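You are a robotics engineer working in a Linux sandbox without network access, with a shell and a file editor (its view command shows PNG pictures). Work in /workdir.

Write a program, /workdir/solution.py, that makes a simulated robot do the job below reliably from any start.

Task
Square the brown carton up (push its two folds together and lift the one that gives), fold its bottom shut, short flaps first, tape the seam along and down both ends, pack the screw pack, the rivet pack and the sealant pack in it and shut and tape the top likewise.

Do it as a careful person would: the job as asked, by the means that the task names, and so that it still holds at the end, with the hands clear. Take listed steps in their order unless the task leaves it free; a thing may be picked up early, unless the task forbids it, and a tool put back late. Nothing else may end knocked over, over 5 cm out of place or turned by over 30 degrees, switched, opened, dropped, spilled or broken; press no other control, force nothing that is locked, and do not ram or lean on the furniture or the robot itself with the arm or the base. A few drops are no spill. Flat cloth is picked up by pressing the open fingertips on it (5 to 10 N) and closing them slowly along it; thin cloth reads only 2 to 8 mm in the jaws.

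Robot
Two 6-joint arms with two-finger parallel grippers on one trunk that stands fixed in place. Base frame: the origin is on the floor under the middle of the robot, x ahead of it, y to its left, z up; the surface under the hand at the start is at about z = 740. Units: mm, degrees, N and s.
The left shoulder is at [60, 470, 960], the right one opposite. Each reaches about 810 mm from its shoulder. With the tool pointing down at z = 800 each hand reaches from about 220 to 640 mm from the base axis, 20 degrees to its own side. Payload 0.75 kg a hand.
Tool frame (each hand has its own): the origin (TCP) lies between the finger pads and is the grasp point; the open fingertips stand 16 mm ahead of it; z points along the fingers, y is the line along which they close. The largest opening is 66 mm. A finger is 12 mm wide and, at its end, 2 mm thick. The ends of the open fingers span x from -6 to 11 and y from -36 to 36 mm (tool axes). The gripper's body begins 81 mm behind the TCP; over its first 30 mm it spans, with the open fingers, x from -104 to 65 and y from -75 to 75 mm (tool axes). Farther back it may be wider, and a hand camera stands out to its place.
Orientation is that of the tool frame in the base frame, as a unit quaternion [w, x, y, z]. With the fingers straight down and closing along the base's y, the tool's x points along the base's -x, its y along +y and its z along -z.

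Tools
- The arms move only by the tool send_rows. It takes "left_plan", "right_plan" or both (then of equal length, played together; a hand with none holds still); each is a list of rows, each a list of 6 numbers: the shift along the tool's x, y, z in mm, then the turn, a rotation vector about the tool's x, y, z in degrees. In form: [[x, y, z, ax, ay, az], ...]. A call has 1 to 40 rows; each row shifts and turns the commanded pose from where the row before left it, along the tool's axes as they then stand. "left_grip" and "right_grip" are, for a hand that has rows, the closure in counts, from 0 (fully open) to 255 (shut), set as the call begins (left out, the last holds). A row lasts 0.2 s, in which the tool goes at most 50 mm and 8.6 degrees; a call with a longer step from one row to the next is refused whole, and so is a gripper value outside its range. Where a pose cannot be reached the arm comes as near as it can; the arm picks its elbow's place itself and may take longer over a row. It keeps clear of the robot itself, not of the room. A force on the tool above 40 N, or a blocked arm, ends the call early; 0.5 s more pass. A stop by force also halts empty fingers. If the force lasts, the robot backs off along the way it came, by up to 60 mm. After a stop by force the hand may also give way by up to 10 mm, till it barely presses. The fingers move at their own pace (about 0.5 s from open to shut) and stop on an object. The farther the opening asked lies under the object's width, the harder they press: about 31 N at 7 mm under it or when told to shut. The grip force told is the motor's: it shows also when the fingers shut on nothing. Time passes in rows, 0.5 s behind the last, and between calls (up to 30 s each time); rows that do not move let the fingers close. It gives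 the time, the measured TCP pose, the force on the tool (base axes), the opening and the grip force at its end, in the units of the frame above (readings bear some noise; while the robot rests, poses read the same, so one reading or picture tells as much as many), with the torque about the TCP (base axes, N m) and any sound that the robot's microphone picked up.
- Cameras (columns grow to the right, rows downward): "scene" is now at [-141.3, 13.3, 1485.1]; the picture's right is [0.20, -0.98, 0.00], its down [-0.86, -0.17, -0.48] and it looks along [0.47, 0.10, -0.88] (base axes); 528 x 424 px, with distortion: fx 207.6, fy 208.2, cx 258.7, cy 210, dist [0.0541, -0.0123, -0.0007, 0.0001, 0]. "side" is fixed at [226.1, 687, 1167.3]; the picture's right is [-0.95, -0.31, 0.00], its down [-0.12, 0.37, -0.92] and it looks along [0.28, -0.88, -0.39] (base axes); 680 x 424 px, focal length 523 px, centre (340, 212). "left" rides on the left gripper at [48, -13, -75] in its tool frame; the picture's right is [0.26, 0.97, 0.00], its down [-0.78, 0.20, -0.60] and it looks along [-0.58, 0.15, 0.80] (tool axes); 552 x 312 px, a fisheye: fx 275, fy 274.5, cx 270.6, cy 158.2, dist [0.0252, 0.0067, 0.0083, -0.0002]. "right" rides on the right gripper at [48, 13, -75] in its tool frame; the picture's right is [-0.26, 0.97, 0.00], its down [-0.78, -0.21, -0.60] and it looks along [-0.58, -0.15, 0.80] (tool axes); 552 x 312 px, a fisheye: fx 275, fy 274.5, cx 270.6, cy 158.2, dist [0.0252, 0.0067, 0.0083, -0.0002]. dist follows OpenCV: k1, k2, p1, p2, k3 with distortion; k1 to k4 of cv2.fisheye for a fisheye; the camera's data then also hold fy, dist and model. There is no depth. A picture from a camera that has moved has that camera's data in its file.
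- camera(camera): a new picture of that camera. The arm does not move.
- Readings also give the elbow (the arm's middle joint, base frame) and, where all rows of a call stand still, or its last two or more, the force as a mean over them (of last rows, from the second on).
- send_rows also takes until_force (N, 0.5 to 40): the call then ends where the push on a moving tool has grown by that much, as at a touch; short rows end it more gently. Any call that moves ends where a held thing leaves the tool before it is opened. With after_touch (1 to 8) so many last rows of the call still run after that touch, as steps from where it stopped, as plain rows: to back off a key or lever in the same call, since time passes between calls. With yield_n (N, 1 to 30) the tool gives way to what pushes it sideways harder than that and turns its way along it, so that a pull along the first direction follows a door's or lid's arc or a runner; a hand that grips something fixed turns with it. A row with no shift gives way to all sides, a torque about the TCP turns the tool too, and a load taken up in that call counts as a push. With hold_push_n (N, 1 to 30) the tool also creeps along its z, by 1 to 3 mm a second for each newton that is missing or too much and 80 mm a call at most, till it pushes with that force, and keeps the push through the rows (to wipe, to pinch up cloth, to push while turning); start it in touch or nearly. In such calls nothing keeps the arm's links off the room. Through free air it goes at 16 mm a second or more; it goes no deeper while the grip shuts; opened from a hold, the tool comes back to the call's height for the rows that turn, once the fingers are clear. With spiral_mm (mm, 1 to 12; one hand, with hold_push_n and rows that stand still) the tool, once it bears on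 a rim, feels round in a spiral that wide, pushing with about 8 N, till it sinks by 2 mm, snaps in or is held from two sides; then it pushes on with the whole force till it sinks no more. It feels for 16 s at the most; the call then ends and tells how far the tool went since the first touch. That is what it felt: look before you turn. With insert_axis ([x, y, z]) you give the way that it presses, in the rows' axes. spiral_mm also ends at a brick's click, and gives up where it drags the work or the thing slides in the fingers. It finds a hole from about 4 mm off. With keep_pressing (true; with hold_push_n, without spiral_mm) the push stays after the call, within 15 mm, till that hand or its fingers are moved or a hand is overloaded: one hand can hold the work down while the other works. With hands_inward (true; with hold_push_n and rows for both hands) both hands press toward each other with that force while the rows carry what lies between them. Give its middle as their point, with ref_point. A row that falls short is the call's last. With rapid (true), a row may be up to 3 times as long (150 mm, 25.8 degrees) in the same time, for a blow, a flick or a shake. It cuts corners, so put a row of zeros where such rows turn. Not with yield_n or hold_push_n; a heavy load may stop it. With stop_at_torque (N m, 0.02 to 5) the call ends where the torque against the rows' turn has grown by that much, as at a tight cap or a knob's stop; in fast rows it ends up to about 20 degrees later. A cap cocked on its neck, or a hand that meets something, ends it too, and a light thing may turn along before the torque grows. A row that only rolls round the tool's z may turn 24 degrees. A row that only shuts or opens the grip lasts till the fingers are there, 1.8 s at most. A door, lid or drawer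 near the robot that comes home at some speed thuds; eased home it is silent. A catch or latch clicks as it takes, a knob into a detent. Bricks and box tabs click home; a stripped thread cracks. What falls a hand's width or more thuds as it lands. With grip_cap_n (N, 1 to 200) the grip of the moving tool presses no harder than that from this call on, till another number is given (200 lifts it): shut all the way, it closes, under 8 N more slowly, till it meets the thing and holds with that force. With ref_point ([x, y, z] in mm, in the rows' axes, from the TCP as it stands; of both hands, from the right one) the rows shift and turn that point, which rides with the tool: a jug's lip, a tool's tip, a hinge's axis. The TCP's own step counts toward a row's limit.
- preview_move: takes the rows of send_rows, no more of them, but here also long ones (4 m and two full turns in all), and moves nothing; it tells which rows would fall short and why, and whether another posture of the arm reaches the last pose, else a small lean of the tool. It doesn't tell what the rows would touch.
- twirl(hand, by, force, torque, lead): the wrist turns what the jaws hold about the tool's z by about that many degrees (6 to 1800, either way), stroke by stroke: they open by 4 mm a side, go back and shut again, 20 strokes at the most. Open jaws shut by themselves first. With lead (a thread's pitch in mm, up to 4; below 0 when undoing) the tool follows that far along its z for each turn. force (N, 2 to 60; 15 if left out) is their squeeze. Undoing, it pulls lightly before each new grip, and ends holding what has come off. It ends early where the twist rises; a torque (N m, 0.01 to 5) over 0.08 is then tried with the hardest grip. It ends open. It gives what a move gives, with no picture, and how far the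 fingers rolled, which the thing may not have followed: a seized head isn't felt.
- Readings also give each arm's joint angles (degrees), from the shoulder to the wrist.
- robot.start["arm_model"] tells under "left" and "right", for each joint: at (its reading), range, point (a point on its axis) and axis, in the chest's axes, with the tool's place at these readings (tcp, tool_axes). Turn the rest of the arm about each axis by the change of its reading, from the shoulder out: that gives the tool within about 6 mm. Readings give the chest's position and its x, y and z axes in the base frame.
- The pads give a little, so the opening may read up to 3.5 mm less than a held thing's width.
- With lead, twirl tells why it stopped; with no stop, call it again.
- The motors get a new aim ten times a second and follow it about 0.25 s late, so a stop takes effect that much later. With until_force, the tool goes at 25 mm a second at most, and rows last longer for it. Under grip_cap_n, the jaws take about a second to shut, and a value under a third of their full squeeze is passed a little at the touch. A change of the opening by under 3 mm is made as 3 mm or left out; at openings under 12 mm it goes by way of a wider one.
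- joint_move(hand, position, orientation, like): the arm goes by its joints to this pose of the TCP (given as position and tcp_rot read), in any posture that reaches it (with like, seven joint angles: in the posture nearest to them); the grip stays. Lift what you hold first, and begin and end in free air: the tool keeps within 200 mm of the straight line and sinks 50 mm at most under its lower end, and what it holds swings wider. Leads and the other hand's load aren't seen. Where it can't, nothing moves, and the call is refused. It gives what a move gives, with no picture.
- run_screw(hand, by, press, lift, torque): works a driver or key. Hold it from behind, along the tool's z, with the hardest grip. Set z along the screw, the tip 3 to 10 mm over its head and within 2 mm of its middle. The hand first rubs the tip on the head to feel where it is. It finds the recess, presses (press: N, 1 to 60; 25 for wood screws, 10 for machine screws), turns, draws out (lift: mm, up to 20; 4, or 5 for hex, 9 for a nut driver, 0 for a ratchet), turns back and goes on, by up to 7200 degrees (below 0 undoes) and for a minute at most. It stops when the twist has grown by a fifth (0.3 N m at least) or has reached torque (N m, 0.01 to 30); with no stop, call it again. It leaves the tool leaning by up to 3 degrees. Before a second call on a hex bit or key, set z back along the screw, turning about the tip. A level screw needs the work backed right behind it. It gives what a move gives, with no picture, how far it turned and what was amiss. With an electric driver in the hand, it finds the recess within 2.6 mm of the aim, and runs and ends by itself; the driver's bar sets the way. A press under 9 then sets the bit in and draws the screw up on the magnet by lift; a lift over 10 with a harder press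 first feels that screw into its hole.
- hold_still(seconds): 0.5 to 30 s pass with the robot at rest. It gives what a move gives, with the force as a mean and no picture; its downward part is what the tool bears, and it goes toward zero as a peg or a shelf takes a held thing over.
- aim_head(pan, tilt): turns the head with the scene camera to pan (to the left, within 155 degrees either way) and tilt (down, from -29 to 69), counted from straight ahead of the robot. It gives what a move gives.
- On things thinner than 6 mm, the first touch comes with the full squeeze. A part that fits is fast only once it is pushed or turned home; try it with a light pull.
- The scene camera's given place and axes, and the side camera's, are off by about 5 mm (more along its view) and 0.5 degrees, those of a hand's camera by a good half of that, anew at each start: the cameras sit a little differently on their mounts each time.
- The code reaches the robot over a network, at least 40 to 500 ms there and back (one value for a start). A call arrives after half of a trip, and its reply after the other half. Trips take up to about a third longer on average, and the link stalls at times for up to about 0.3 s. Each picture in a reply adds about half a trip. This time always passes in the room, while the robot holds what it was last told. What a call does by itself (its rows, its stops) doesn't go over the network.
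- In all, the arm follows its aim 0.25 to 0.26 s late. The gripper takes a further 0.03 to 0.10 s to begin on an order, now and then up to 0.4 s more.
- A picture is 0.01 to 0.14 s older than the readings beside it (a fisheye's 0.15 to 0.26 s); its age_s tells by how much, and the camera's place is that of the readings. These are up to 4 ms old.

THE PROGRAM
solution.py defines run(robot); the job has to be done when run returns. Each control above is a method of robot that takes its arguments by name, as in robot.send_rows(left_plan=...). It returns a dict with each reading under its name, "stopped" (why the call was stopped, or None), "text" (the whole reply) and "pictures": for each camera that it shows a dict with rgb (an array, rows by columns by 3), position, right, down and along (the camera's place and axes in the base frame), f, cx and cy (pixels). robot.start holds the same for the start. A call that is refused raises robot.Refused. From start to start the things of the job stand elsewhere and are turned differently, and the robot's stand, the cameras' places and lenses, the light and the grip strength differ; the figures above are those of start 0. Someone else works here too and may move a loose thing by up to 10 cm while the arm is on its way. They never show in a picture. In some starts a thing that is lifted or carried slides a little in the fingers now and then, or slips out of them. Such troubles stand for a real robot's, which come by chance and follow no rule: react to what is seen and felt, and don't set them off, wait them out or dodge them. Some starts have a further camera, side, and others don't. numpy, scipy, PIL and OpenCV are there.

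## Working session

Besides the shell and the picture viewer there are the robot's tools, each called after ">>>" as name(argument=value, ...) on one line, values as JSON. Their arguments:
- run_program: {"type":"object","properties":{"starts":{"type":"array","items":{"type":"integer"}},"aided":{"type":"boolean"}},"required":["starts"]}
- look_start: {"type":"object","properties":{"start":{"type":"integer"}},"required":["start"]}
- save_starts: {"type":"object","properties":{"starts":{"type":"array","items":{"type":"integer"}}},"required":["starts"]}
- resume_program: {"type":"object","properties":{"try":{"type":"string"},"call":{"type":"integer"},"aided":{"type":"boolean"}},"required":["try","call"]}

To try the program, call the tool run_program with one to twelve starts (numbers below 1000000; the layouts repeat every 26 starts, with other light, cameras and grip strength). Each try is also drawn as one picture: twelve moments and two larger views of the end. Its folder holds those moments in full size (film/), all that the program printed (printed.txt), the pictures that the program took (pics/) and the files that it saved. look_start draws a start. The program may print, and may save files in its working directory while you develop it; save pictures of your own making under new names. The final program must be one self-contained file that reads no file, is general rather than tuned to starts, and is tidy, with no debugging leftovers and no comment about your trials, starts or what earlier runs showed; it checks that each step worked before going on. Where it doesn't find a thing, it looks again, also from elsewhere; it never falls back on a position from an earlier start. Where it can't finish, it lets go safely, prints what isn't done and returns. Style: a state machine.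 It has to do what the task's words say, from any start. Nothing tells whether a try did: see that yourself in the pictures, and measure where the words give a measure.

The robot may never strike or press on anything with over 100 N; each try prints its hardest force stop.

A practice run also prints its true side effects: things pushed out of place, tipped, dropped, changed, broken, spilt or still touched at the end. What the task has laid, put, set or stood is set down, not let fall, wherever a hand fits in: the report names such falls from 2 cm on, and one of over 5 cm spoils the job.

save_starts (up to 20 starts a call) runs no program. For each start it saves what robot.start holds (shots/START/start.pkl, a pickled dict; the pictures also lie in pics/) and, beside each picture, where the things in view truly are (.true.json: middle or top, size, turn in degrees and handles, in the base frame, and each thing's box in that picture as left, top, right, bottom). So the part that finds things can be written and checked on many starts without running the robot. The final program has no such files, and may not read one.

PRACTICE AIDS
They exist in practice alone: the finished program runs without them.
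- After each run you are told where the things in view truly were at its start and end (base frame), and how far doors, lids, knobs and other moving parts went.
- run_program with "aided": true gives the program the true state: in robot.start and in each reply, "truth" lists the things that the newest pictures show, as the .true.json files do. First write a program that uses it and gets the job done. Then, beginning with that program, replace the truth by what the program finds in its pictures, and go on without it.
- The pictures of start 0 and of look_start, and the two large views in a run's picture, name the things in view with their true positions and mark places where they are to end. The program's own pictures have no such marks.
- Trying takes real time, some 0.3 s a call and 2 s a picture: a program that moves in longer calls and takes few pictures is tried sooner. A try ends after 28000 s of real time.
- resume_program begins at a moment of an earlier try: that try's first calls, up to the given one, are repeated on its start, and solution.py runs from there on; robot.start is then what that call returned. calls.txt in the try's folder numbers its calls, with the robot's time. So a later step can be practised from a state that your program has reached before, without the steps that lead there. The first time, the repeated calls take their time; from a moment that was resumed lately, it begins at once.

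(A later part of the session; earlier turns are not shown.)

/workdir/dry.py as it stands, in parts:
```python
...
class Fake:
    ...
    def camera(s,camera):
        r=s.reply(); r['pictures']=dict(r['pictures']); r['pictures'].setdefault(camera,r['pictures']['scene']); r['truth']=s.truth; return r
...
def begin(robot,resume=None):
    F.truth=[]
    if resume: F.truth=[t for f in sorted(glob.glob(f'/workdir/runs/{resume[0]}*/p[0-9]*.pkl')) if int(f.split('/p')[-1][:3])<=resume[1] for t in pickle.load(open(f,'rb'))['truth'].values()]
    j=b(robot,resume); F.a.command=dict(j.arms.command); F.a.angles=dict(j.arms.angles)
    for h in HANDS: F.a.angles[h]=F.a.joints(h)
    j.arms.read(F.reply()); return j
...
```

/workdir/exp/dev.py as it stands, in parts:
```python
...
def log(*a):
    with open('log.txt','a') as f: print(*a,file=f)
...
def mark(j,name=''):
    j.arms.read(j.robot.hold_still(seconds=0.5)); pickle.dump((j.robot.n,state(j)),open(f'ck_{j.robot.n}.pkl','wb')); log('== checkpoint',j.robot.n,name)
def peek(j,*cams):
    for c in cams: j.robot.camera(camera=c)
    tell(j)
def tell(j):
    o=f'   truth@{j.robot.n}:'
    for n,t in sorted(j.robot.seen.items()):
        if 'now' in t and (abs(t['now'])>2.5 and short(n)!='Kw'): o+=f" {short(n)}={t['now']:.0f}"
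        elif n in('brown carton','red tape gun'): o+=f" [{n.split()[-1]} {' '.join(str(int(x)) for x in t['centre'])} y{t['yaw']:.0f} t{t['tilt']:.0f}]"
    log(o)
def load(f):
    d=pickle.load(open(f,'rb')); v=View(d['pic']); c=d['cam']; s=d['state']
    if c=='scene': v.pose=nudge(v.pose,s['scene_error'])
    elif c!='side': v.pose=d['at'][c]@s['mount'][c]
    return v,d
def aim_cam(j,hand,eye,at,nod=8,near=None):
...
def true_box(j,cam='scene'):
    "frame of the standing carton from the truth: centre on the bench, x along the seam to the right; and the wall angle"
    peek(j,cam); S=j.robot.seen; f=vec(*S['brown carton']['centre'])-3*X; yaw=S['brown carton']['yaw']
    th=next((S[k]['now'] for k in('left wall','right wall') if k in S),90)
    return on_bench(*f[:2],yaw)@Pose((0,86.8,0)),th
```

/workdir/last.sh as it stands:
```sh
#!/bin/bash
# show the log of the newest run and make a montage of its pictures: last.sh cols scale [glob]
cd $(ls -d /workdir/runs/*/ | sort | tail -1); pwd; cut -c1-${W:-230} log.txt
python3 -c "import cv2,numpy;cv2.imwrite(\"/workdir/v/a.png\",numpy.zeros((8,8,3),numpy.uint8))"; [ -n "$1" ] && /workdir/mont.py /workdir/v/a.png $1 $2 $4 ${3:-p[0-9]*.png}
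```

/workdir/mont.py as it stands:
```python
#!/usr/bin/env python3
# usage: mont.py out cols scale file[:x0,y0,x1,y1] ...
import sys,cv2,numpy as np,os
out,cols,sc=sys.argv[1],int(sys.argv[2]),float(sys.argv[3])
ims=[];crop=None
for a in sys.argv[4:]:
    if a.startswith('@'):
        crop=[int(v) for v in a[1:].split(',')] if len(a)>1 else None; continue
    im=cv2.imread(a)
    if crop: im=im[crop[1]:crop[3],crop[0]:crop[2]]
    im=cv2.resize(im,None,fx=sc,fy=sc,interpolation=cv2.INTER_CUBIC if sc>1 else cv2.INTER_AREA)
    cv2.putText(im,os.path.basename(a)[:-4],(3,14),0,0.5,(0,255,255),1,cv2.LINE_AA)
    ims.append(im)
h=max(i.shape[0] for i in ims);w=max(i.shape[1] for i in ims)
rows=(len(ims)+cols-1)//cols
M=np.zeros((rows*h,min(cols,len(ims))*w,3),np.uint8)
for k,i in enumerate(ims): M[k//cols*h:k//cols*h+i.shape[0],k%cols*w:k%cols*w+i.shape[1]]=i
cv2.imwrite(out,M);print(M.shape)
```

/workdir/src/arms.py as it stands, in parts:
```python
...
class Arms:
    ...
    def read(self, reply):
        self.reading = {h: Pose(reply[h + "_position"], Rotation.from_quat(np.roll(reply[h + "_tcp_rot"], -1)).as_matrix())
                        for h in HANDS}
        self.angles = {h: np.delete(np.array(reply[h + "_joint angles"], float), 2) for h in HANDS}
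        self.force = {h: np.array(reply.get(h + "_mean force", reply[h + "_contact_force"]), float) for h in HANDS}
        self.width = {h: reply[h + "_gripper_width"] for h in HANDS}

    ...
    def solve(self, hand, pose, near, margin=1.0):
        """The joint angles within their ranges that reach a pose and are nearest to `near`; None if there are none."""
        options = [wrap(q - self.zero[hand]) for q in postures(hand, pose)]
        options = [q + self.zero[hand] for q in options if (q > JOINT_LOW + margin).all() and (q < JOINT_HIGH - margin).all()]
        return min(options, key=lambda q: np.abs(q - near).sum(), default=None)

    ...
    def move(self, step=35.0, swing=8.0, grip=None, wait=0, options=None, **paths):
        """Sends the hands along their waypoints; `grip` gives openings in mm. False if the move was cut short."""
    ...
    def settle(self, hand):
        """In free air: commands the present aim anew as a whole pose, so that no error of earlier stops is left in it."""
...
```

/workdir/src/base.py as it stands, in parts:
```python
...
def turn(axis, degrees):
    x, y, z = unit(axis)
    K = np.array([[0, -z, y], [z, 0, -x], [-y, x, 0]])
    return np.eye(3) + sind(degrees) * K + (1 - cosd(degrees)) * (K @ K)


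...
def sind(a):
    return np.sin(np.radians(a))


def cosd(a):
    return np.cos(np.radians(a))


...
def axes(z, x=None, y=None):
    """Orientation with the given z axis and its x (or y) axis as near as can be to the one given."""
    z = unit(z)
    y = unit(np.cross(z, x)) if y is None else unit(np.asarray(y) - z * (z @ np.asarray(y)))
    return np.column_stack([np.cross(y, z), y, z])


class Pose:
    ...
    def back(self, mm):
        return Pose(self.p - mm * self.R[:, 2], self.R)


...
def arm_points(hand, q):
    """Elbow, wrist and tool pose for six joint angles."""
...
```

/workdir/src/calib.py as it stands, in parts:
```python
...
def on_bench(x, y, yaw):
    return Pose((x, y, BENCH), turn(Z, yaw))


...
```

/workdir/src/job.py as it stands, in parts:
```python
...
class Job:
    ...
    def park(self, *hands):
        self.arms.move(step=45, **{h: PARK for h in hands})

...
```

View /workdir/v/a.png

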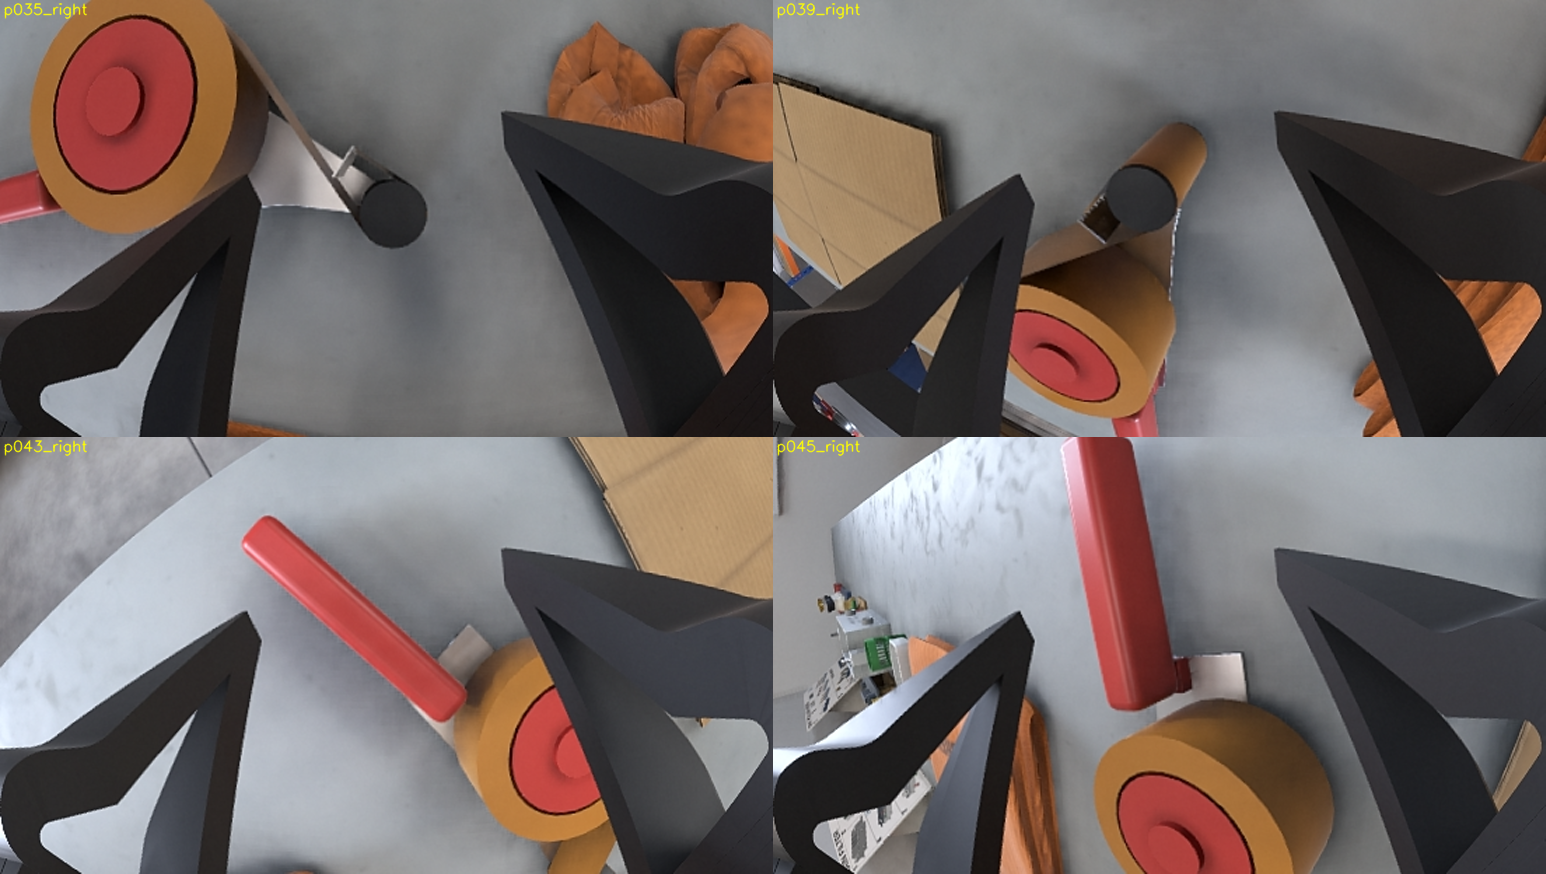

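```bash
cd /workdir && ls runs; ls v | head -50; grep -il "leaf" runs/*/solution.py; cat start0/pics/000_scene.true.json 2>/dev/null | head -50; ls start0/pics shots/0/pics
```

```text
003_start0
004_start0
005_start9
006_start9
008_start12
009_start12
009_start18
009_start23
010_start75
011_start75
012_start75
013_start75
014_start75
015_start75
016_start75
017_start75
018_start75
019_start75
020_start75
021_start75
022_start75
023_start75
024_start75
025_start75
026_start75
027_start75
028_start75
029_start75
030_start75
031_start75
032_start75
033_start75
034_start75
035_start75
036_start75
a.png
b.png
shots/0/pics:
000_left.json
000_left.png
000_left.true.json
000_right.json
000_right.png
000_right.true.json
000_scene.json
000_scene.png
000_scene.true.json
000_side.json
000_side.png
000_side.true.json

start0/pics:
000_left.json
000_left.png
000_right.json
000_right.png
000_scene.json
000_scene.png
000_side.json
000_side.png
```

```bash
cd /workdir && cat > solution.py <<'EOF'
import sys; sys.path.insert(0,'/workdir/exp')
from geo import *
ROLLER=vec(141.5,-51,29)
def run(robot):
    j=begin(robot,('036',220)); a=j.arms
    a.settle('right'); log(a.at('right').p,a.aim('right').p)
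    a.move(right=aim_cam(j,'right',(520,-400,1020),(700,-300,860))); peek(j,'right')
    G=on_bench(441,-568,16); al=30
    grasp=Pose((-62,-17.6,27),axes((sind(al),0,-cosd(al)),x=-X))
    T=G@grasp
    a.move(right=[a.solve('right',T.back(80)+120*Z,PARK),T.back(80)],grip=dict(right=50))
    a.move(right=T+-7*Z,step=12); a.move(grip=dict(right=0),wait=3); peek(j,'right')
    a.move(right=T+120*Z,step=12); peek(j,'right')
    al=38; grasp=Pose((-62,-17.6,27),axes((sind(al),0,-cosd(al)),x=-X))
    j.box=true_box(j)[0]; H=j.box+188.6*Z; d=-H.R[:,0]
    def gun(x,z,lean):
        R=axes(np.cross(Z,d),x=-cosd(lean)*Z-sind(lean)*d); return Pose(H@(x,0,z)-R@ROLLER,R)@grasp
    a.move(right=T+260*Z)
    a.move(right=gun(260,-30,5),step=20,swing=5); peek(j,'side','right'); log(a.angles['right'])
    a.move(right=gun(165,-55,5),step=20,swing=5); peek(j,'side','right','scene')
    mark(j)
    a.move(right=gun(122,-55,5),step=6); peek(j,'side')
    a.move(right=gun(122,-15,5),step=6); peek(j,'side')
    a.move(right=[gun(120,5,8),gun(95,0,15)],step=6); peek(j,'side')
    a.move(right=gun(30,-3,15),step=6); peek(j,'side')
    a.move(right=gun(30,60,15),step=6); peek(j,'side','scene')
EOF
./dry.py -v; cat shots/23/pics/000_side.json | head -c 600
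```

```text
t3 r [ 591 -367 974] [ 0 26 77 34 63 -27] |J5|>63
t7 r [ 349 -618 837] [ -42 5 140 57 30 -106] |J5|>30
t9 r [ 386 -607 760] [ -35 23 136 88 22 -134] |J5|>22
t10 r [ 386 -607 760] [ -35 23 136 88 22 -134] |J5|>22
t13 r [ 388 -606 888] [-35 -1 132 43 35 -82] |J5|>22
t15 r [ 389 -604 1029] [-35 -14 116 27 59 -60] |J5|>39
t23 r [ 531 -400 1107] [ 6 -8 105 13 31 158] |J5|>31
{"position": [351.3, 144.6, 1751.9], "right": [-0.84, -0.5425, 0.0], "down": [-0.526, 0.8144, -0.2451], "along": [0.133, -0.2059, -0.9695], "f": 563.3, "cx": 340.0, "cy": 212.0, "age_s": 0.06}Traceback (most recent call last):
  File "/workdir/./dry.py", line 37, in <module>
    runpy.run_path('/workdir/solution.py')['run'](F); print('dry ok, time',round(F.t))
    ~~~~~~~~~~~~~~~~~~~~~~~~~~~~~~~~~~~~~~~~~~~~~^^^
  File "/workdir/solution.py", line 20, in run
    a.move(right=gun(165,-55,5),step=20,swing=5); peek(j,'side','right','scene')
    ~~~~~~^^^^^^^^^^^^^^^^^^^^^^^^^^^^^^^^^^^^^^
  File "/workdir/src/arms.py", line 94, in move
    rows = {h: r + r[-1:] * wait for h, r in self.trace(paths, step, swing).items()}
                                             ~~~~~~~~~~^^^^^^^^^^^^^^^^^^^^
  File "/workdir/src/arms.py", line 71, in trace
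    raise Trouble(f"the {h} hand cannot get to {goal.p.round()}")
dev.Trouble: the right hand cannot get to [ 499. -308. 1079.]
```

```bash
cd /workdir && python3 - <<'EOF'
s=open('solution.py').read()
s=s.replace("a.move(right=gun(260,-30,5),step=20,swing=5)","a.move(right=a.solve('right',gun(190,20,15),vec(20,0,100,160,-30,0)),step=20,swing=5)").replace(",5),step=6",",15),step=6").replace("gun(165,-55,5)","gun(165,-55,15)").replace("gun(120,5,8)","gun(120,5,15)")
open('solution.py','w').write(s)
EOF
./dry.py -v; python3 - <<'EOF'
import sys; sys.path.insert(0,'/workdir/exp')
from geo import *
al=38; g=Pose((-62,-17.6,27),axes((sind(al),0,-cosd(al)),x=-X))
a=vec(-35,-14,116,27,59,-60); b=vec(28,-5,100,150,-37,35)
for s in np.linspace(0,1,8):
    T=arm_points('right',a+s*(b-a))[2]; G=T@g.inv(); print(T.p,G@vec(141,-51,29),G.R[2])
v,d=load('/workdir/runs/036_start75/p219_side.pkl'); print(v.pose.p,v.pose.R[:,2])
EOF
```

```text
t3 r [ 591 -367 974] [ 0 26 77 34 63 -27] |J5|>63
t7 r [ 349 -618 837] [ -42 5 140 57 30 -106] |J5|>30
t9 r [ 386 -607 760] [ -35 23 136 88 22 -134] |J5|>22
t10 r [ 386 -607 760] [ -35 23 136 88 22 -134] |J5|>22
t13 r [ 388 -606 888] [-35 -1 132 43 35 -82] |J5|>22
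t15 r [ 389 -604 1029] [-35 -14 116 27 59 -60] |J5|>39
t24 r [ 505 -313 1158] [ 27 -8 97 151 -42 14] |J5|>1
t25 r [ 495 -300 1152] [ 29 -8 97 154 -44 16] |J5|>44
t26 r [ 488 -277 1077] [ 33 -6 109 140 -35 34] |J5|>35
t28 r [ 475 -237 1077] [ 40 -3 106 135 -40 42] |J5|>35
t30 r [ 474 -236 1117] [ 40 -4 99 141 -45 34] |J5|>40
t33 r [ 466 -211 1132] [ 44 -2 94 140 -50 36] |J5|>46
t36 r [ 446 -149 1129] [ 53 4 87 136 -57 43] |J5|>51
t39 r [ 446 -148 1191] [ 53 5 73 141 -66 34] |J5|>58
dry ok, time 39
[ 389.7 -605.9 1032.5] [ 593.5 -587.6 1011.4] [-0.1 -0.   1. ]
[ 468.3 -558.3 1082.5] [ 668.9 -587.7 1117.4] [0.2 0.2 1. ]
[ 521.2 -514.3 1136.1] [ 700.7 -601.4 1186.1] [0.3 0.6 0.8]
[ 552.3 -478.3 1178.4] [ 707.1 -612.9 1194. ] [0.2 0.9 0.4]
[ 567.4 -446.8 1197.9] [ 698.6 -595.5 1142.9] [-0.1  1.   0.1]
[ 569.  -410.9 1190.8] [ 671.3 -529.1 1057.1] [-0.5  0.8 -0.2]
[ 553.7 -361.7 1161.2] [ 613.2 -413.9  971.3] [-0.9  0.5 -0.2]
[ 514.1 -296.6 1120.3] [ 515.4 -271.6  916.1] [-1.  0. -0.]
[ -17.5 -845.9 1087.2] [ 0.6  0.8 -0.3]
```

```bash
cd /workdir && sed -i 's/gun(190,20,15)/gun(200,70,15)/' solution.py && ./dry.py
```

```text
dry ok, time 40
```

>>> resume_program(try="036_start75", call=220, aided=true)

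```text
start 75: the program ran to its end; ended at 361 s after 31 calls; force stops 1, the hardest at 41 N; side effects: parcel front bottom is still touched; parcel gun is still touched; picture: runs/037_start75/film.png
truly, at the start (base frame, mm): brown carton middle [426.0, -145.0, 742.0], turned -90.0 degrees; screw pack middle [327.0, 110.0, 760.0], turned -103.0 degrees; brown carton inside top [382.0, -145.0, 828.0], turned -90.0 degrees; rivet pack middle [467.0, 156.0, 758.0], turned -95.0 degrees; sealant pack middle [556.0, 111.0, 757.0], turned -10.0 degrees; brown carton left wall middle [426.0, -110.0, 749.0], turned to 2.0 degrees (shut 90.0, open 0.0); brown carton left bottom flap middle [336.0, -110.0, 749.0], turned to 0.0 degrees (shut 90.0, open 0.0); brown carton front bottom flap middle [333.0, -145.0, 742.0], turned to 0.0 degrees (shut 90.0, open 0.0); brown carton back wall middle [427.0, -315.0, 752.0], turned to 178.0 degrees (shut 90.0, open 0.0); brown carton back bottom flap middle [334.0, -315.0, 752.0], turned to 0.0 degrees (shut 90.0, open 0.0); brown carton left top flap middle [516.0, -109.0, 749.0], turned to 0.0 degrees (shut 90.0, open 0.0); brown carton front top flap middle [520.0, -144.0, 742.0], turned to 0.0 degrees (shut 90.0, open 0.0); brown carton right bottom flap middle [338.0, -350.0, 745.0], turned to -0.0 degrees (shut 90.0, open 0.0); brown carton right wall middle [428.0, -350.0, 745.0], turned to 2.0 degrees (shut 90.0, open 0.0); brown carton back top flap middle [521.0, -314.0, 752.0], turned to 0.0 degrees (shut 90.0, open 0.0); brown carton right top flap middle [517.0, -349.0, 745.0], turned to -0.0 degrees (shut 90.0, open 0.0)
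truly, at the end (base frame, mm): brown carton middle [360.0, -165.0, 876.0], turned -72.0 degrees; screw pack middle [327.0, 110.0, 760.0], turned -103.0 degrees; brown carton inside top [442.0, -139.0, 921.0], turned -72.0 degrees; rivet pack middle [467.0, 156.0, 758.0], turned -95.0 degrees; sealant pack middle [556.0, 111.0, 757.0], turned -10.0 degrees; brown carton left bottom flap middle [419.0, -62.0, 923.0], turned to 90.0 degrees (shut 90.0, open 0.0); brown carton back bottom flap middle [483.0, -122.0, 928.0], turned to 89.1 degrees (shut 90.0, open 0.0); brown carton left wall middle [405.0, -21.0, 876.0], turned to 91.2 degrees (shut 90.0, open 0.0); red tape gun middle [453.0, -183.0, 1108.0], turned -61.0 degrees; brown carton front bottom flap middle [401.0, -152.0, 927.0], turned to 90.3 degrees (shut 90.0, open 0.0); brown carton back wall middle [524.0, -109.0, 876.0], turned to 88.8 degrees (shut 90.0, open 0.0); brown carton right bottom flap middle [465.0, -212.0, 923.0], turned to 90.0 degrees (shut 90.0, open 0.0); brown carton left top flap middle [405.0, -21.0, 786.0], turned to 0.0 degrees (shut 90.0, open 0.0); brown carton front top flap middle [362.0, -164.0, 783.0], turned to 3.7 degrees (shut 90.0, open 0.0); brown carton right wall middle [479.0, -253.0, 876.0], turned to 91.2 degrees (shut 90.0, open 0.0); brown carton right top flap middle [479.0, -253.0, 786.0], turned to -0.0 degrees (shut 90.0, open 0.0)
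truly, parts that move: brown carton left wall turns from 90 (shut) to 0 (open) degrees: 2 at the start, 2 to 91.2 on the way, 91.2 at the end; brown carton left bottom flap turns from 90 (shut) to 0 (open) degrees: 0 at the start, 0 to 100.6 on the way, 90 at the end; brown carton front bottom flap turns from 90 (shut) to 0 (open) degrees: 0 at the start, -8.9 to 90.3 on the way, 90.3 at the end; brown carton back wall turns from 90 (shut) to 0 (open) degrees: 178 at the start, 88.8 to 178 on the way, 88.8 at the end; brown carton back bottom flap turns from 90 (shut) to 0 (open) degrees: 0 at the start, 0 to 89.1 on the way, 89.1 at the end; brown carton left top flap turns from 90 (shut) to 0 (open) degrees: 0 at the start, 0 to 0 on the way, 0 at the end; brown carton front top flap turns from 90 (shut) to 0 (open) degrees: 0 at the start, -11.5 to 5.6 on the way, 3.7 at the end; brown carton right bottom flap turns from 90 (shut) to 0 (open) degrees: -0 at the start, -0 to 90.7 on the way, 90 at the end
```

```bash
cd /workdir && ./last.sh 4 1.3 "p*_side.png" @200,20,500,330
```

```text
/workdir/runs/037_start75
[ 372.6 -470.8 1169.2] [ 373.9 -470.  1174.9]
#222 t319 R[583 -369 960] e[-4 -4 -12] a2 F[-7 -1 -1] w0.0
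   truth@223: Kbf=87 [carton 361 -164 876 y-72 t90] fbf=90 lbf=90 lw=91 rbf=90 rw=91
#224 t323 R[348 -612 836] e[0 1 -0] a0 F[1 0 2] w49.4
#225 t325 R[378 -602 758] e[-8 0 -2] a1 F[-9 3 13] w48.6
#226 t327 R[380 -605 758] e[-6 -3 -2] a1 F[-5 1 8] w21.7
   truth@227: Kbf=87 [carton 361 -165 876 y-72 t90] fbf=90 ftf=3 lbf=90 lw=91 [gun 446 -568 769 y16 t0] rbf=90 rw=91
#228 t330 R[378 -596 870] e[-8 6 -17] a3 F[0 0 -9] w21.7
   truth@229: Kbf=87 [carton 361 -165 876 y-72 t90] fbf=90 ftf=3 lbf=90 lw=91 [gun 443 -557 849 y17 t27] rbf=90 rw=91
   truth@230: Kbf=87 [carton 361 -165 876 y-72 t90] fbf=90 ftf=3 lbf=90 lw=91 [gun 443 -557 849 y17 t27] rbf=90 rw=91
#231 t332 R[381 -601 1009] e[-5 1 -18] a3 F[1 -2 -7] w21.7
#232 t341 R[537 -371 1211] e[1 1 -21] a3 F[-5 -3 -8] w22.4
#233 t343 R[499 -310 1186] e[1 -1 -17] a2 F[-5 -3 -8] w22.4
   truth@235: Kbf=87 [carton 361 -165 876 y-72 t90] fbf=90 ftf=3 lbf=90 lw=91 [gun 498 -337 1117 y-68 t91] rbf=90 rw=91
[ 26.5  -7.   88.  160.2 -52.3   7.4]
#236 t345 R[485 -278 1068] e[-3 -3 -11] a2 F[2 0 -1] w22.0
   truth@239: Kbf=87 [carton 361 -165 876 y-72 t90] fbf=90 ftf=3 lbf=90 lw=91 [gun 485 -306 998 y-64 t92] rbf=90 rw=91
== checkpoint 240 
#241 t349 R[476 -246 1061] e[2 -12 -18] a3 F[-4 -7 -4] w21.7
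   truth@242: Kbf=87 [carton 361 -165 876 y-72 t90] fbf=90 ftf=3 lbf=90 lw=91 [gun 482 -282 993 y-57 t95] rbf=90 rw=91
#243 t352 R[477 -240 1089] e[3 -6 -29] a4 F[2 -2 -7] w21.7
   truth@244: Kbf=87 [carton 361 -165 876 y-72 t90] fbf=90 ftf=3 lbf=90 lw=91 [gun 482 -277 1022 y-60 t94] rbf=90 rw=91
#245 t354 R[469 -219 1116] e[4 -11 -18] a3 F[-3 -8 -6] w22.0
   truth@246: Kbf=87 [carton 361 -165 876 y-72 t90] fbf=90 ftf=3 lbf=90 lw=91 [gun 480 -262 1051 y-57 t96] rbf=90 rw=91
#247 t357 R[466 -177 1119] e[20 -30 -12] a6 F[1 -13 -4] w25.5 heard: rip, rip
   truth@248: Kbf=87 [carton 360 -165 876 y-72 t90] fbf=90 ftf=3 lbf=90 lw=91 [gun 477 -235 1064 y-69 t87] rbf=90 rw=91
#249 t360 R[444 -143 1175] e[-1 3 -18] a2 F[-4 -4 -8] w20.9 heard: rip
   truth@251: Kbf=89 [carton 360 -165 876 y-72 t90] fbf=90 ftf=4 lbf=90 lw=91 [gun 453 -183 1108 y-61 t91] rbf=90 rw=91
(806, 1560, 3)
```

View /workdir/v/a.png

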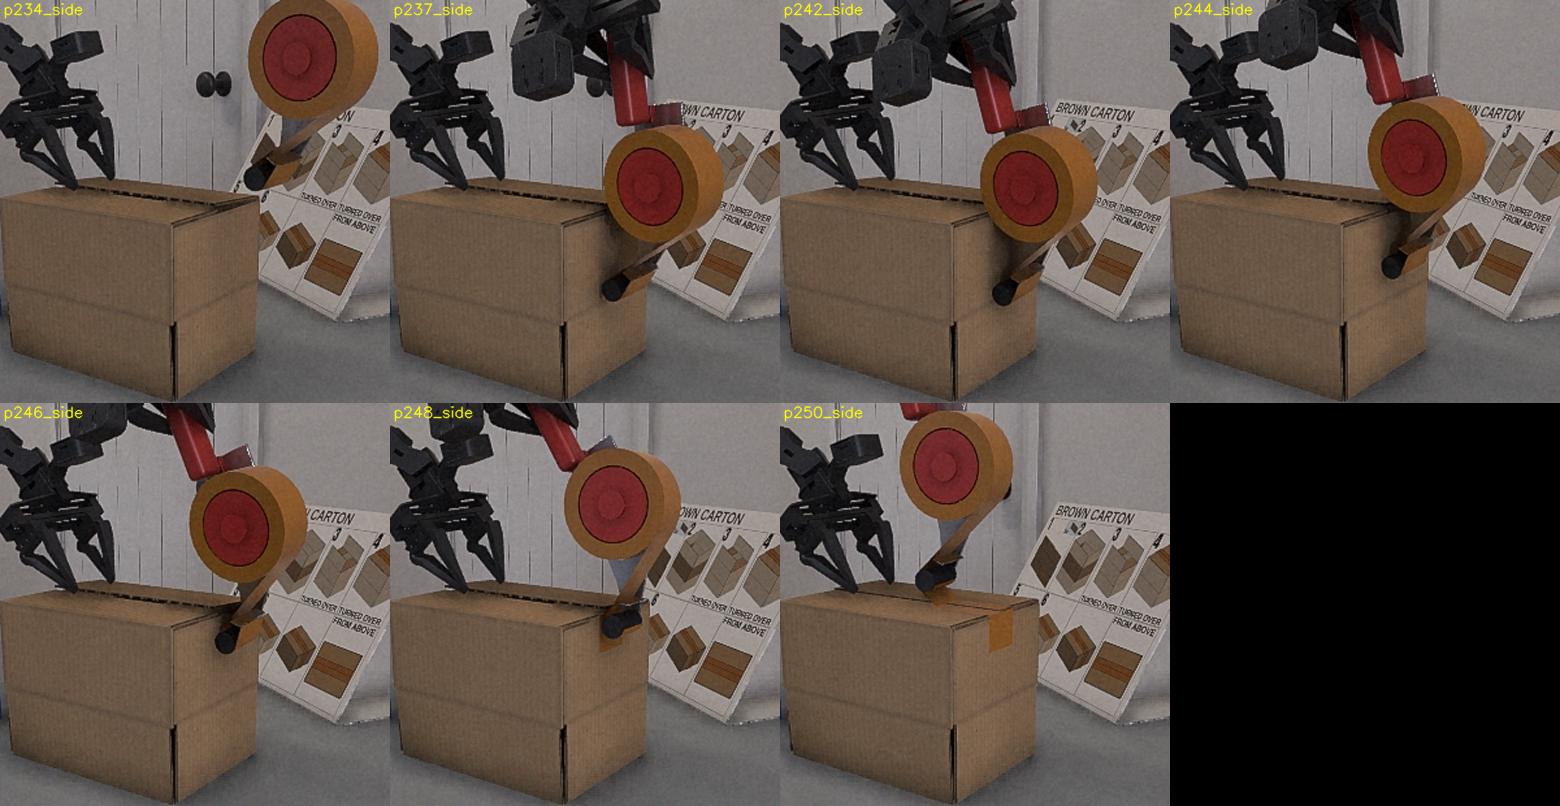

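```bash
cd /workdir && R=runs/037_start75; ./mont.py v/a.png 3 4 @290,110,440,230 $R/p246_side.png $R/p248_side.png $R/p250_side.png; ./mont.py v/b.png 2 1.5 $R/p223_right.png $R/p227_right.png $R/p229_right.png $R/p238_right.png; ./mont.py v/c.png 2 4 @150,100,330,280 $R/p239_scene.png $R/p251_scene.png
```

```text
(480, 1800, 3)
(936, 1656, 3)
(720, 1440, 3)
```

View /workdir/v/a.png

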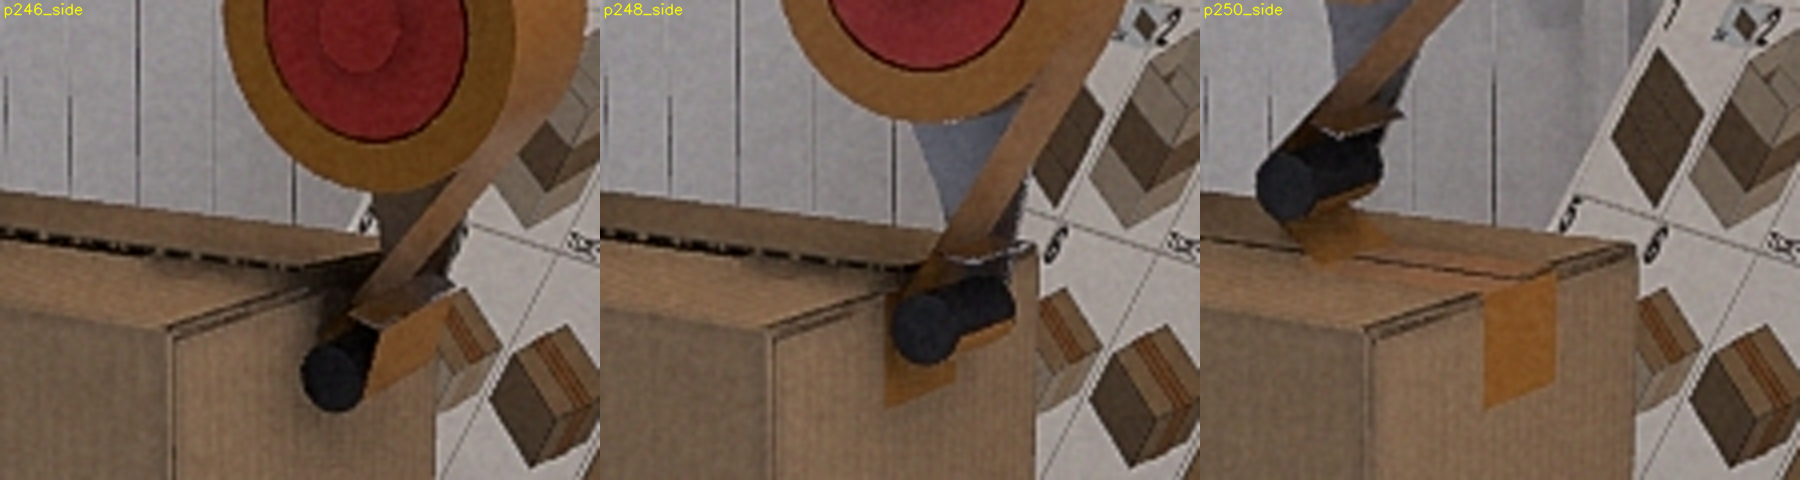

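View /workdir/v/b.png

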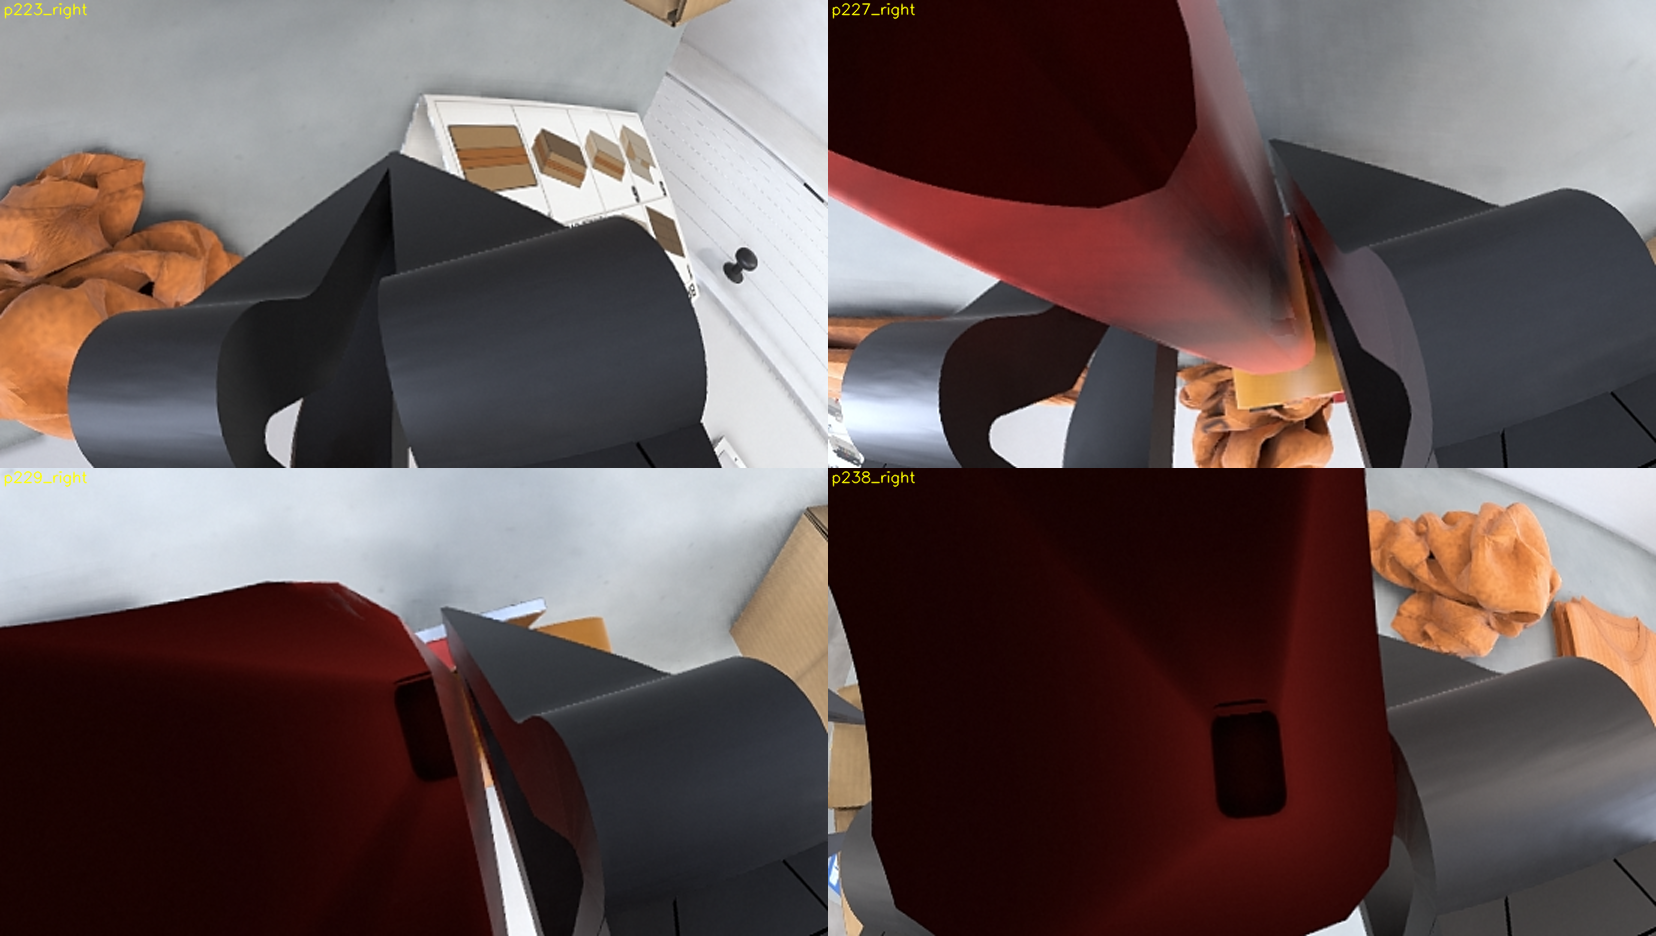

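View /workdir/v/c.png

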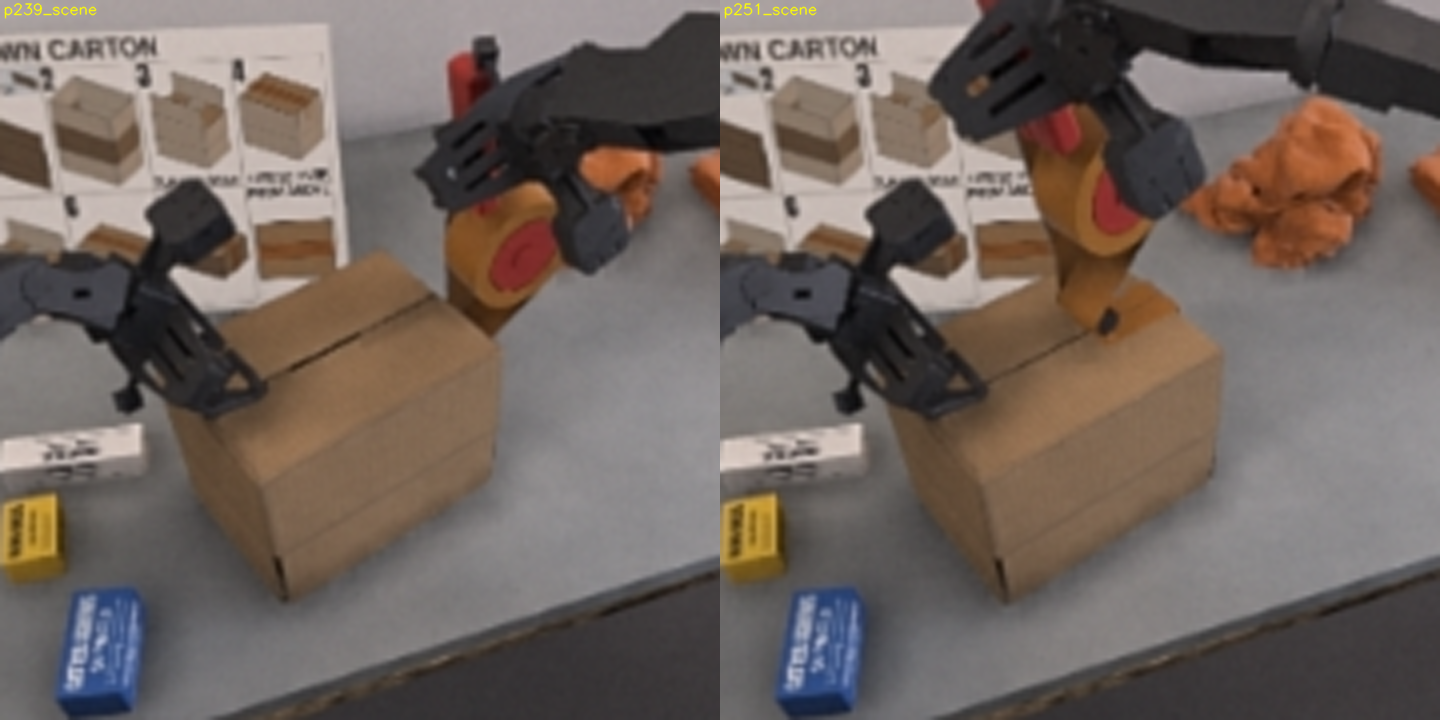

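```bash
cd /workdir
python3 - <<'EOF'
import sys; sys.path.insert(0,'/workdir/exp')
from geo import *
for f in sorted(glob.glob('/workdir/runs/037_start75/p2*.pkl')):
    v,d=load(f)
    t=d['truth'].get('red tape gun')
    if t: print(f[-14:],{k:x for k,x in t.items() if k not in('name','box')}, d['at']['right'].inv()@(vec(*t['centre'])-3*X))
print(d['truth'].keys()); print(d['truth']['brown carton'])
EOF
./mont.py v/a.png 1 6 @260,50,480,200 runs/037_start75/p223_right.png
```

```text
p227_right.pkl {'centre': [446.0, -568.0, 769.0], 'size': [307.0, 125.0, 58.0], 'yaw': 16.0, 'tilt': 0, 'foot_top_z': [740.0, 798.0], 'handles': [[361.0, -611.0, 769.0]]} [-66.5  19.   24.9]
p229_right.pkl {'centre': [443.0, -557.0, 849.0], 'size': [307.0, 125.0, 58.0], 'yaw': 17.0, 'tilt': 27, 'foot_top_z': [753.0, 945.0], 'handles': [[368.0, -599.0, 891.0]]} [-51.9  18.8  52.2]
p230_scene.pkl {'centre': [443.0, -557.0, 849.0], 'size': [307.0, 125.0, 58.0], 'yaw': 17.0, 'tilt': 27, 'foot_top_z': [753.0, 945.0], 'handles': [[368.0, -599.0, 892.0]]} [-51.9  18.8  52.2]
/p234_side.pkl {'centre': [499.0, -338.0, 1116.0], 'size': [307.0, 125.0, 58.0], 'yaw': -69.0, 'tilt': 91, 'foot_top_z': [955.0, 1278.0], 'handles': [[490.0, -309.0, 1206.0]]} [-64.7   6.7  39.1]
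p235_right.pkl {'centre': [498.0, -337.0, 1117.0], 'size': [307.0, 125.0, 58.0], 'yaw': -68.0, 'tilt': 91, 'foot_top_z': [955.0, 1278.0], 'handles': [[489.0, -308.0, 1207.0]]} [-64.1   5.8  37.8]
/p237_side.pkl {'centre': [485.0, -306.0, 998.0], 'size': [307.0, 125.0, 58.0], 'yaw': -64.0, 'tilt': 92, 'foot_top_z': [837.0, 1160.0], 'handles': [[475.0, -277.0, 1088.0]]} [-64.5   7.2  39.1]
p238_right.pkl {'centre': [485.0, -306.0, 998.0], 'size': [307.0, 125.0, 58.0], 'yaw': -64.0, 'tilt': 92, 'foot_top_z': [837.0, 1160.0], 'handles': [[475.0, -277.0, 1088.0]]} [-64.5   7.2  39.1]
p239_scene.pkl {'centre': [485.0, -306.0, 998.0], 'size': [307.0, 125.0, 58.0], 'yaw': -64.0, 'tilt': 92, 'foot_top_z': [836.0, 1160.0], 'handles': [[475.0, -277.0, 1088.0]]} [-64.5   7.2  39.1]
/p242_side.pkl {'centre': [482.0, -282.0, 993.0], 'size': [307.0, 125.0, 58.0], 'yaw': -57.0, 'tilt': 95, 'foot_top_z': [827.0, 1159.0], 'handles': [[464.0, -245.0, 1079.0]]} [-61.7  14.9  42.9]
/p244_side.pkl {'centre': [482.0, -277.0, 1022.0], 'size': [307.0, 125.0, 58.0], 'yaw': -60.0, 'tilt': 94, 'foot_top_z': [856.0, 1188.0], 'handles': [[465.0, -239.0, 1107.0]]} [-61.9  15.1  43. ]
/p246_side.pkl {'centre': [480.0, -262.0, 1051.0], 'size': [307.0, 125.0, 58.0], 'yaw': -57.0, 'tilt': 96, 'foot_top_z': [883.0, 1219.0], 'handles': [[456.0, -216.0, 1131.0]]} [-60.2  22.8  44. ]
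/p248_side.pkl {'centre': [477.0, -235.0, 1064.0], 'size': [307.0, 125.0, 58.0], 'yaw': -69.0, 'tilt': 87, 'foot_top_z': [899.0, 1229.0], 'handles': [[452.0, -175.0, 1134.0]]} [-59.7  36.6  39.5]
/p250_side.pkl {'centre': [453.0, -183.0, 1108.0], 'size': [307.0, 125.0, 58.0], 'yaw': -61.0, 'tilt': 91, 'foot_top_z': [942.0, 1274.0], 'handles': [[432.0, -144.0, 1192.0]]} [-62.6  20.3  42.9]
p251_scene.pkl {'centre': [453.0, -183.0, 1108.0], 'size': [307.0, 125.0, 58.0], 'yaw': -61.0, 'tilt': 91, 'foot_top_z': [942.0, 1274.0], 'handles': [[432.0, -144.0, 1192.0]]} [-62.6  20.3  42.9]
dict_keys(['brown carton', 'screw pack', 'inside', 'rivet pack', 'sealant pack', 'left bottom flap', 'back bottom flap', 'left wall', 'red tape gun', 'front bottom flap', 'back wall', 'right bottom flap', 'left top flap', 'front top flap', 'right wall', 'right top flap'])
{'name': 'brown carton', 'centre': [360.0, -165.0, 876.0], 'size': [240.0, 101.0, 4.0], 'yaw': -72.0, 'tilt': 90, 'foot_top_z': [826.0, 927.0]}
(900, 1320, 3)
```

View /workdir/v/a.png

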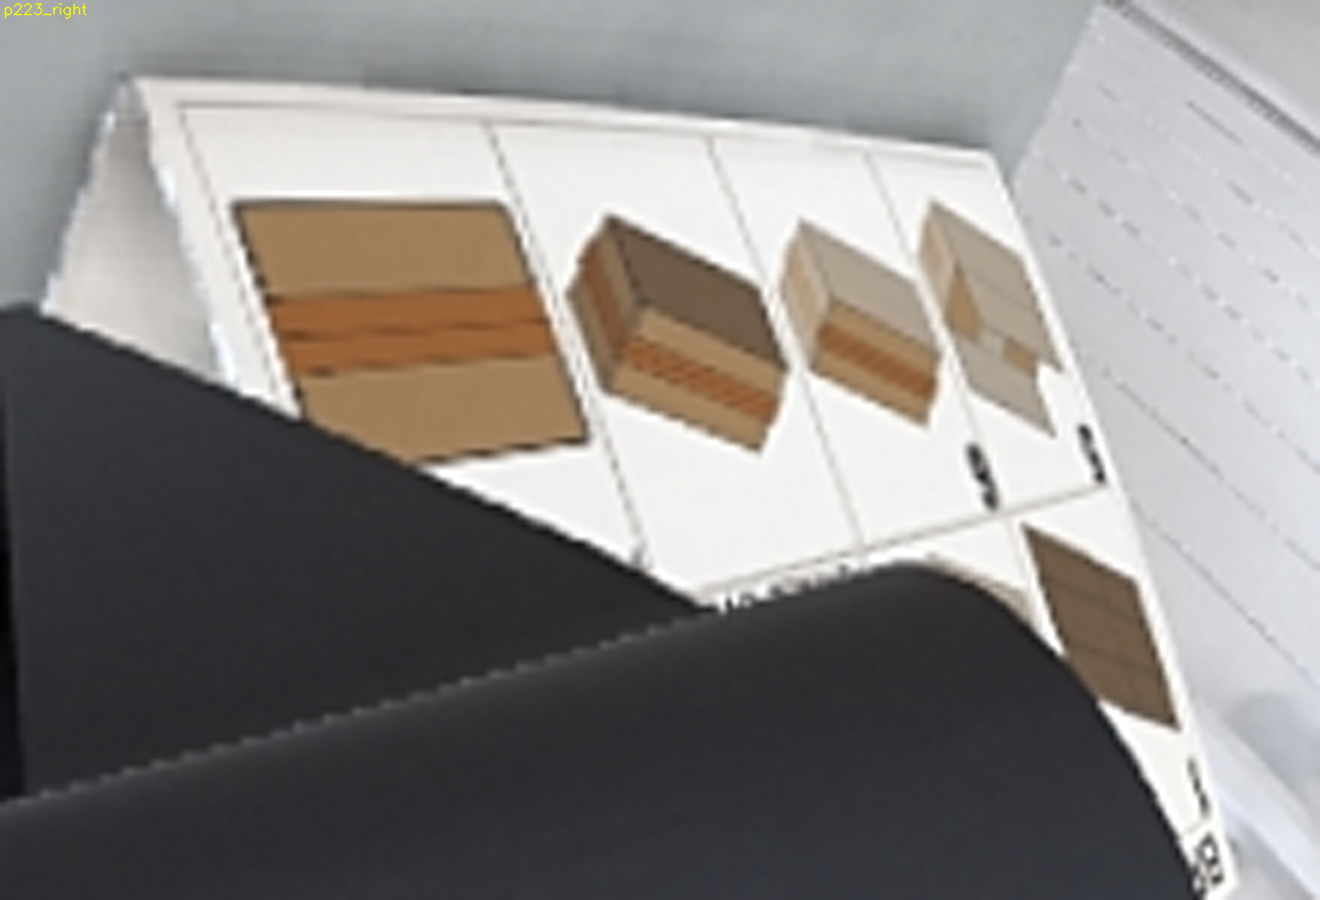

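```bash
cd /workdir && cat >> exp/geo.py <<'EOF'
ROLL0=vec(141.5,-51,0)
def true_gun(j,say=True):
    "gun pose (origin: truth centre) from the truth, assuming little turn about the tool's x"
    t=j.robot.seen['red tape gun']; T=j.arms.at('right'); c=vec(*t['centre'])-3*X; h=vec(*t['handles'][0])-3*X
    s=np.sign((T.inv()@c)[0]+1e-9) if not hasattr(j,'eye') else j.eye
    def R(x): return T.R@turn(Z,x[1])@turn(X,x[2])@axes((sind(x[0]),0,-cosd(x[0])),y=-s*Y).T
    x=least_squares(lambda x:np.r_[R(x)@vec(-93.6,-17.9,0)-(h-c),np.degrees(np.arccos(R(x)[2,2]))-t['tilt'],x[2]*.3,x[1]*.03],[40,0,0]).x
    G=Pose(c,R(x))
    if say:
        o=f'      gun al,z,x {x.round()} tcp {(G.inv()@T.p).round()}'
        if hasattr(j,'H'): g=j.H.inv()@G; o+=f' roller {(g@ROLL0).round()} lean {np.degrees(np.arctan2(g.R[0,0],-g.R[2,0])):.0f} axis {(g.R[[0,2],2]*57).round()}'
        log(o)
    return G
EOF
cat > solution.py <<'EOF'
import sys; sys.path.insert(0,'/workdir/exp')
from geo import *
def run(robot):
    j=begin(robot,('037',240)); a=j.arms
    al=40; grasp=Pose((-70,-17.6,-7),axes((sind(al),0,-cosd(al)),x=-X))
    H=j.H=j.box+188.6*Z; d=-H.R[:,0]
    def gun(x,z,lean):
        R=axes(np.cross(Z,d),x=-cosd(lean)*Z-sind(lean)*d); return Pose(H@(x,0,z+15)-R@ROLL0,R)@grasp
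    def go(*pts,step=8):
        a.move(right=[gun(*p) for p in pts],step=step,swing=4); j.robot.camera(camera='side'); true_gun(j)
    go((175,-50,-35))
    for x in (140,125,110,95): go((x,-55,-35))
    go((105,-20,-35))
    go((115,12,-25),(105,8,-10),(85,0,0))
    go((20,0,5)); tell(j)
    mark(j)
    a.move(left=a.at('left')+60*Z); j.park('left'); peek(j,'scene')
    go((-110,0,45)); tell(j)
    mark(j)
EOF
./dry.py -v
```

```text
Traceback (most recent call last):
  File "/workdir/./dry.py", line 37, in <module>
    runpy.run_path('/workdir/solution.py')['run'](F); print('dry ok, time',round(F.t))
    ~~~~~~~~~~~~~~~~~~~~~~~~~~~~~~~~~~~~~~~~~~~~~^^^
  File "/workdir/solution.py", line 11, in run
    go((175,-50,-35))
    ~~^^^^^^^^^^^^^^^
  File "/workdir/solution.py", line 10, in go
    a.move(right=[gun(*p) for p in pts],step=step,swing=4); j.robot.camera(camera='side'); true_gun(j)
    ~~~~~~^^^^^^^^^^^^^^^^^^^^^^^^^^^^^^^^^^^^^^^^^^^^^^^^
  File "/workdir/src/arms.py", line 94, in move
    rows = {h: r + r[-1:] * wait for h, r in self.trace(paths, step, swing).items()}
                                             ~~~~~~~~~~^^^^^^^^^^^^^^^^^^^^
  File "/workdir/src/arms.py", line 71, in trace
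    raise Trouble(f"the {h} hand cannot get to {goal.p.round()}")
dev.Trouble: the right hand cannot get to [ 547. -444. 1048.]
```

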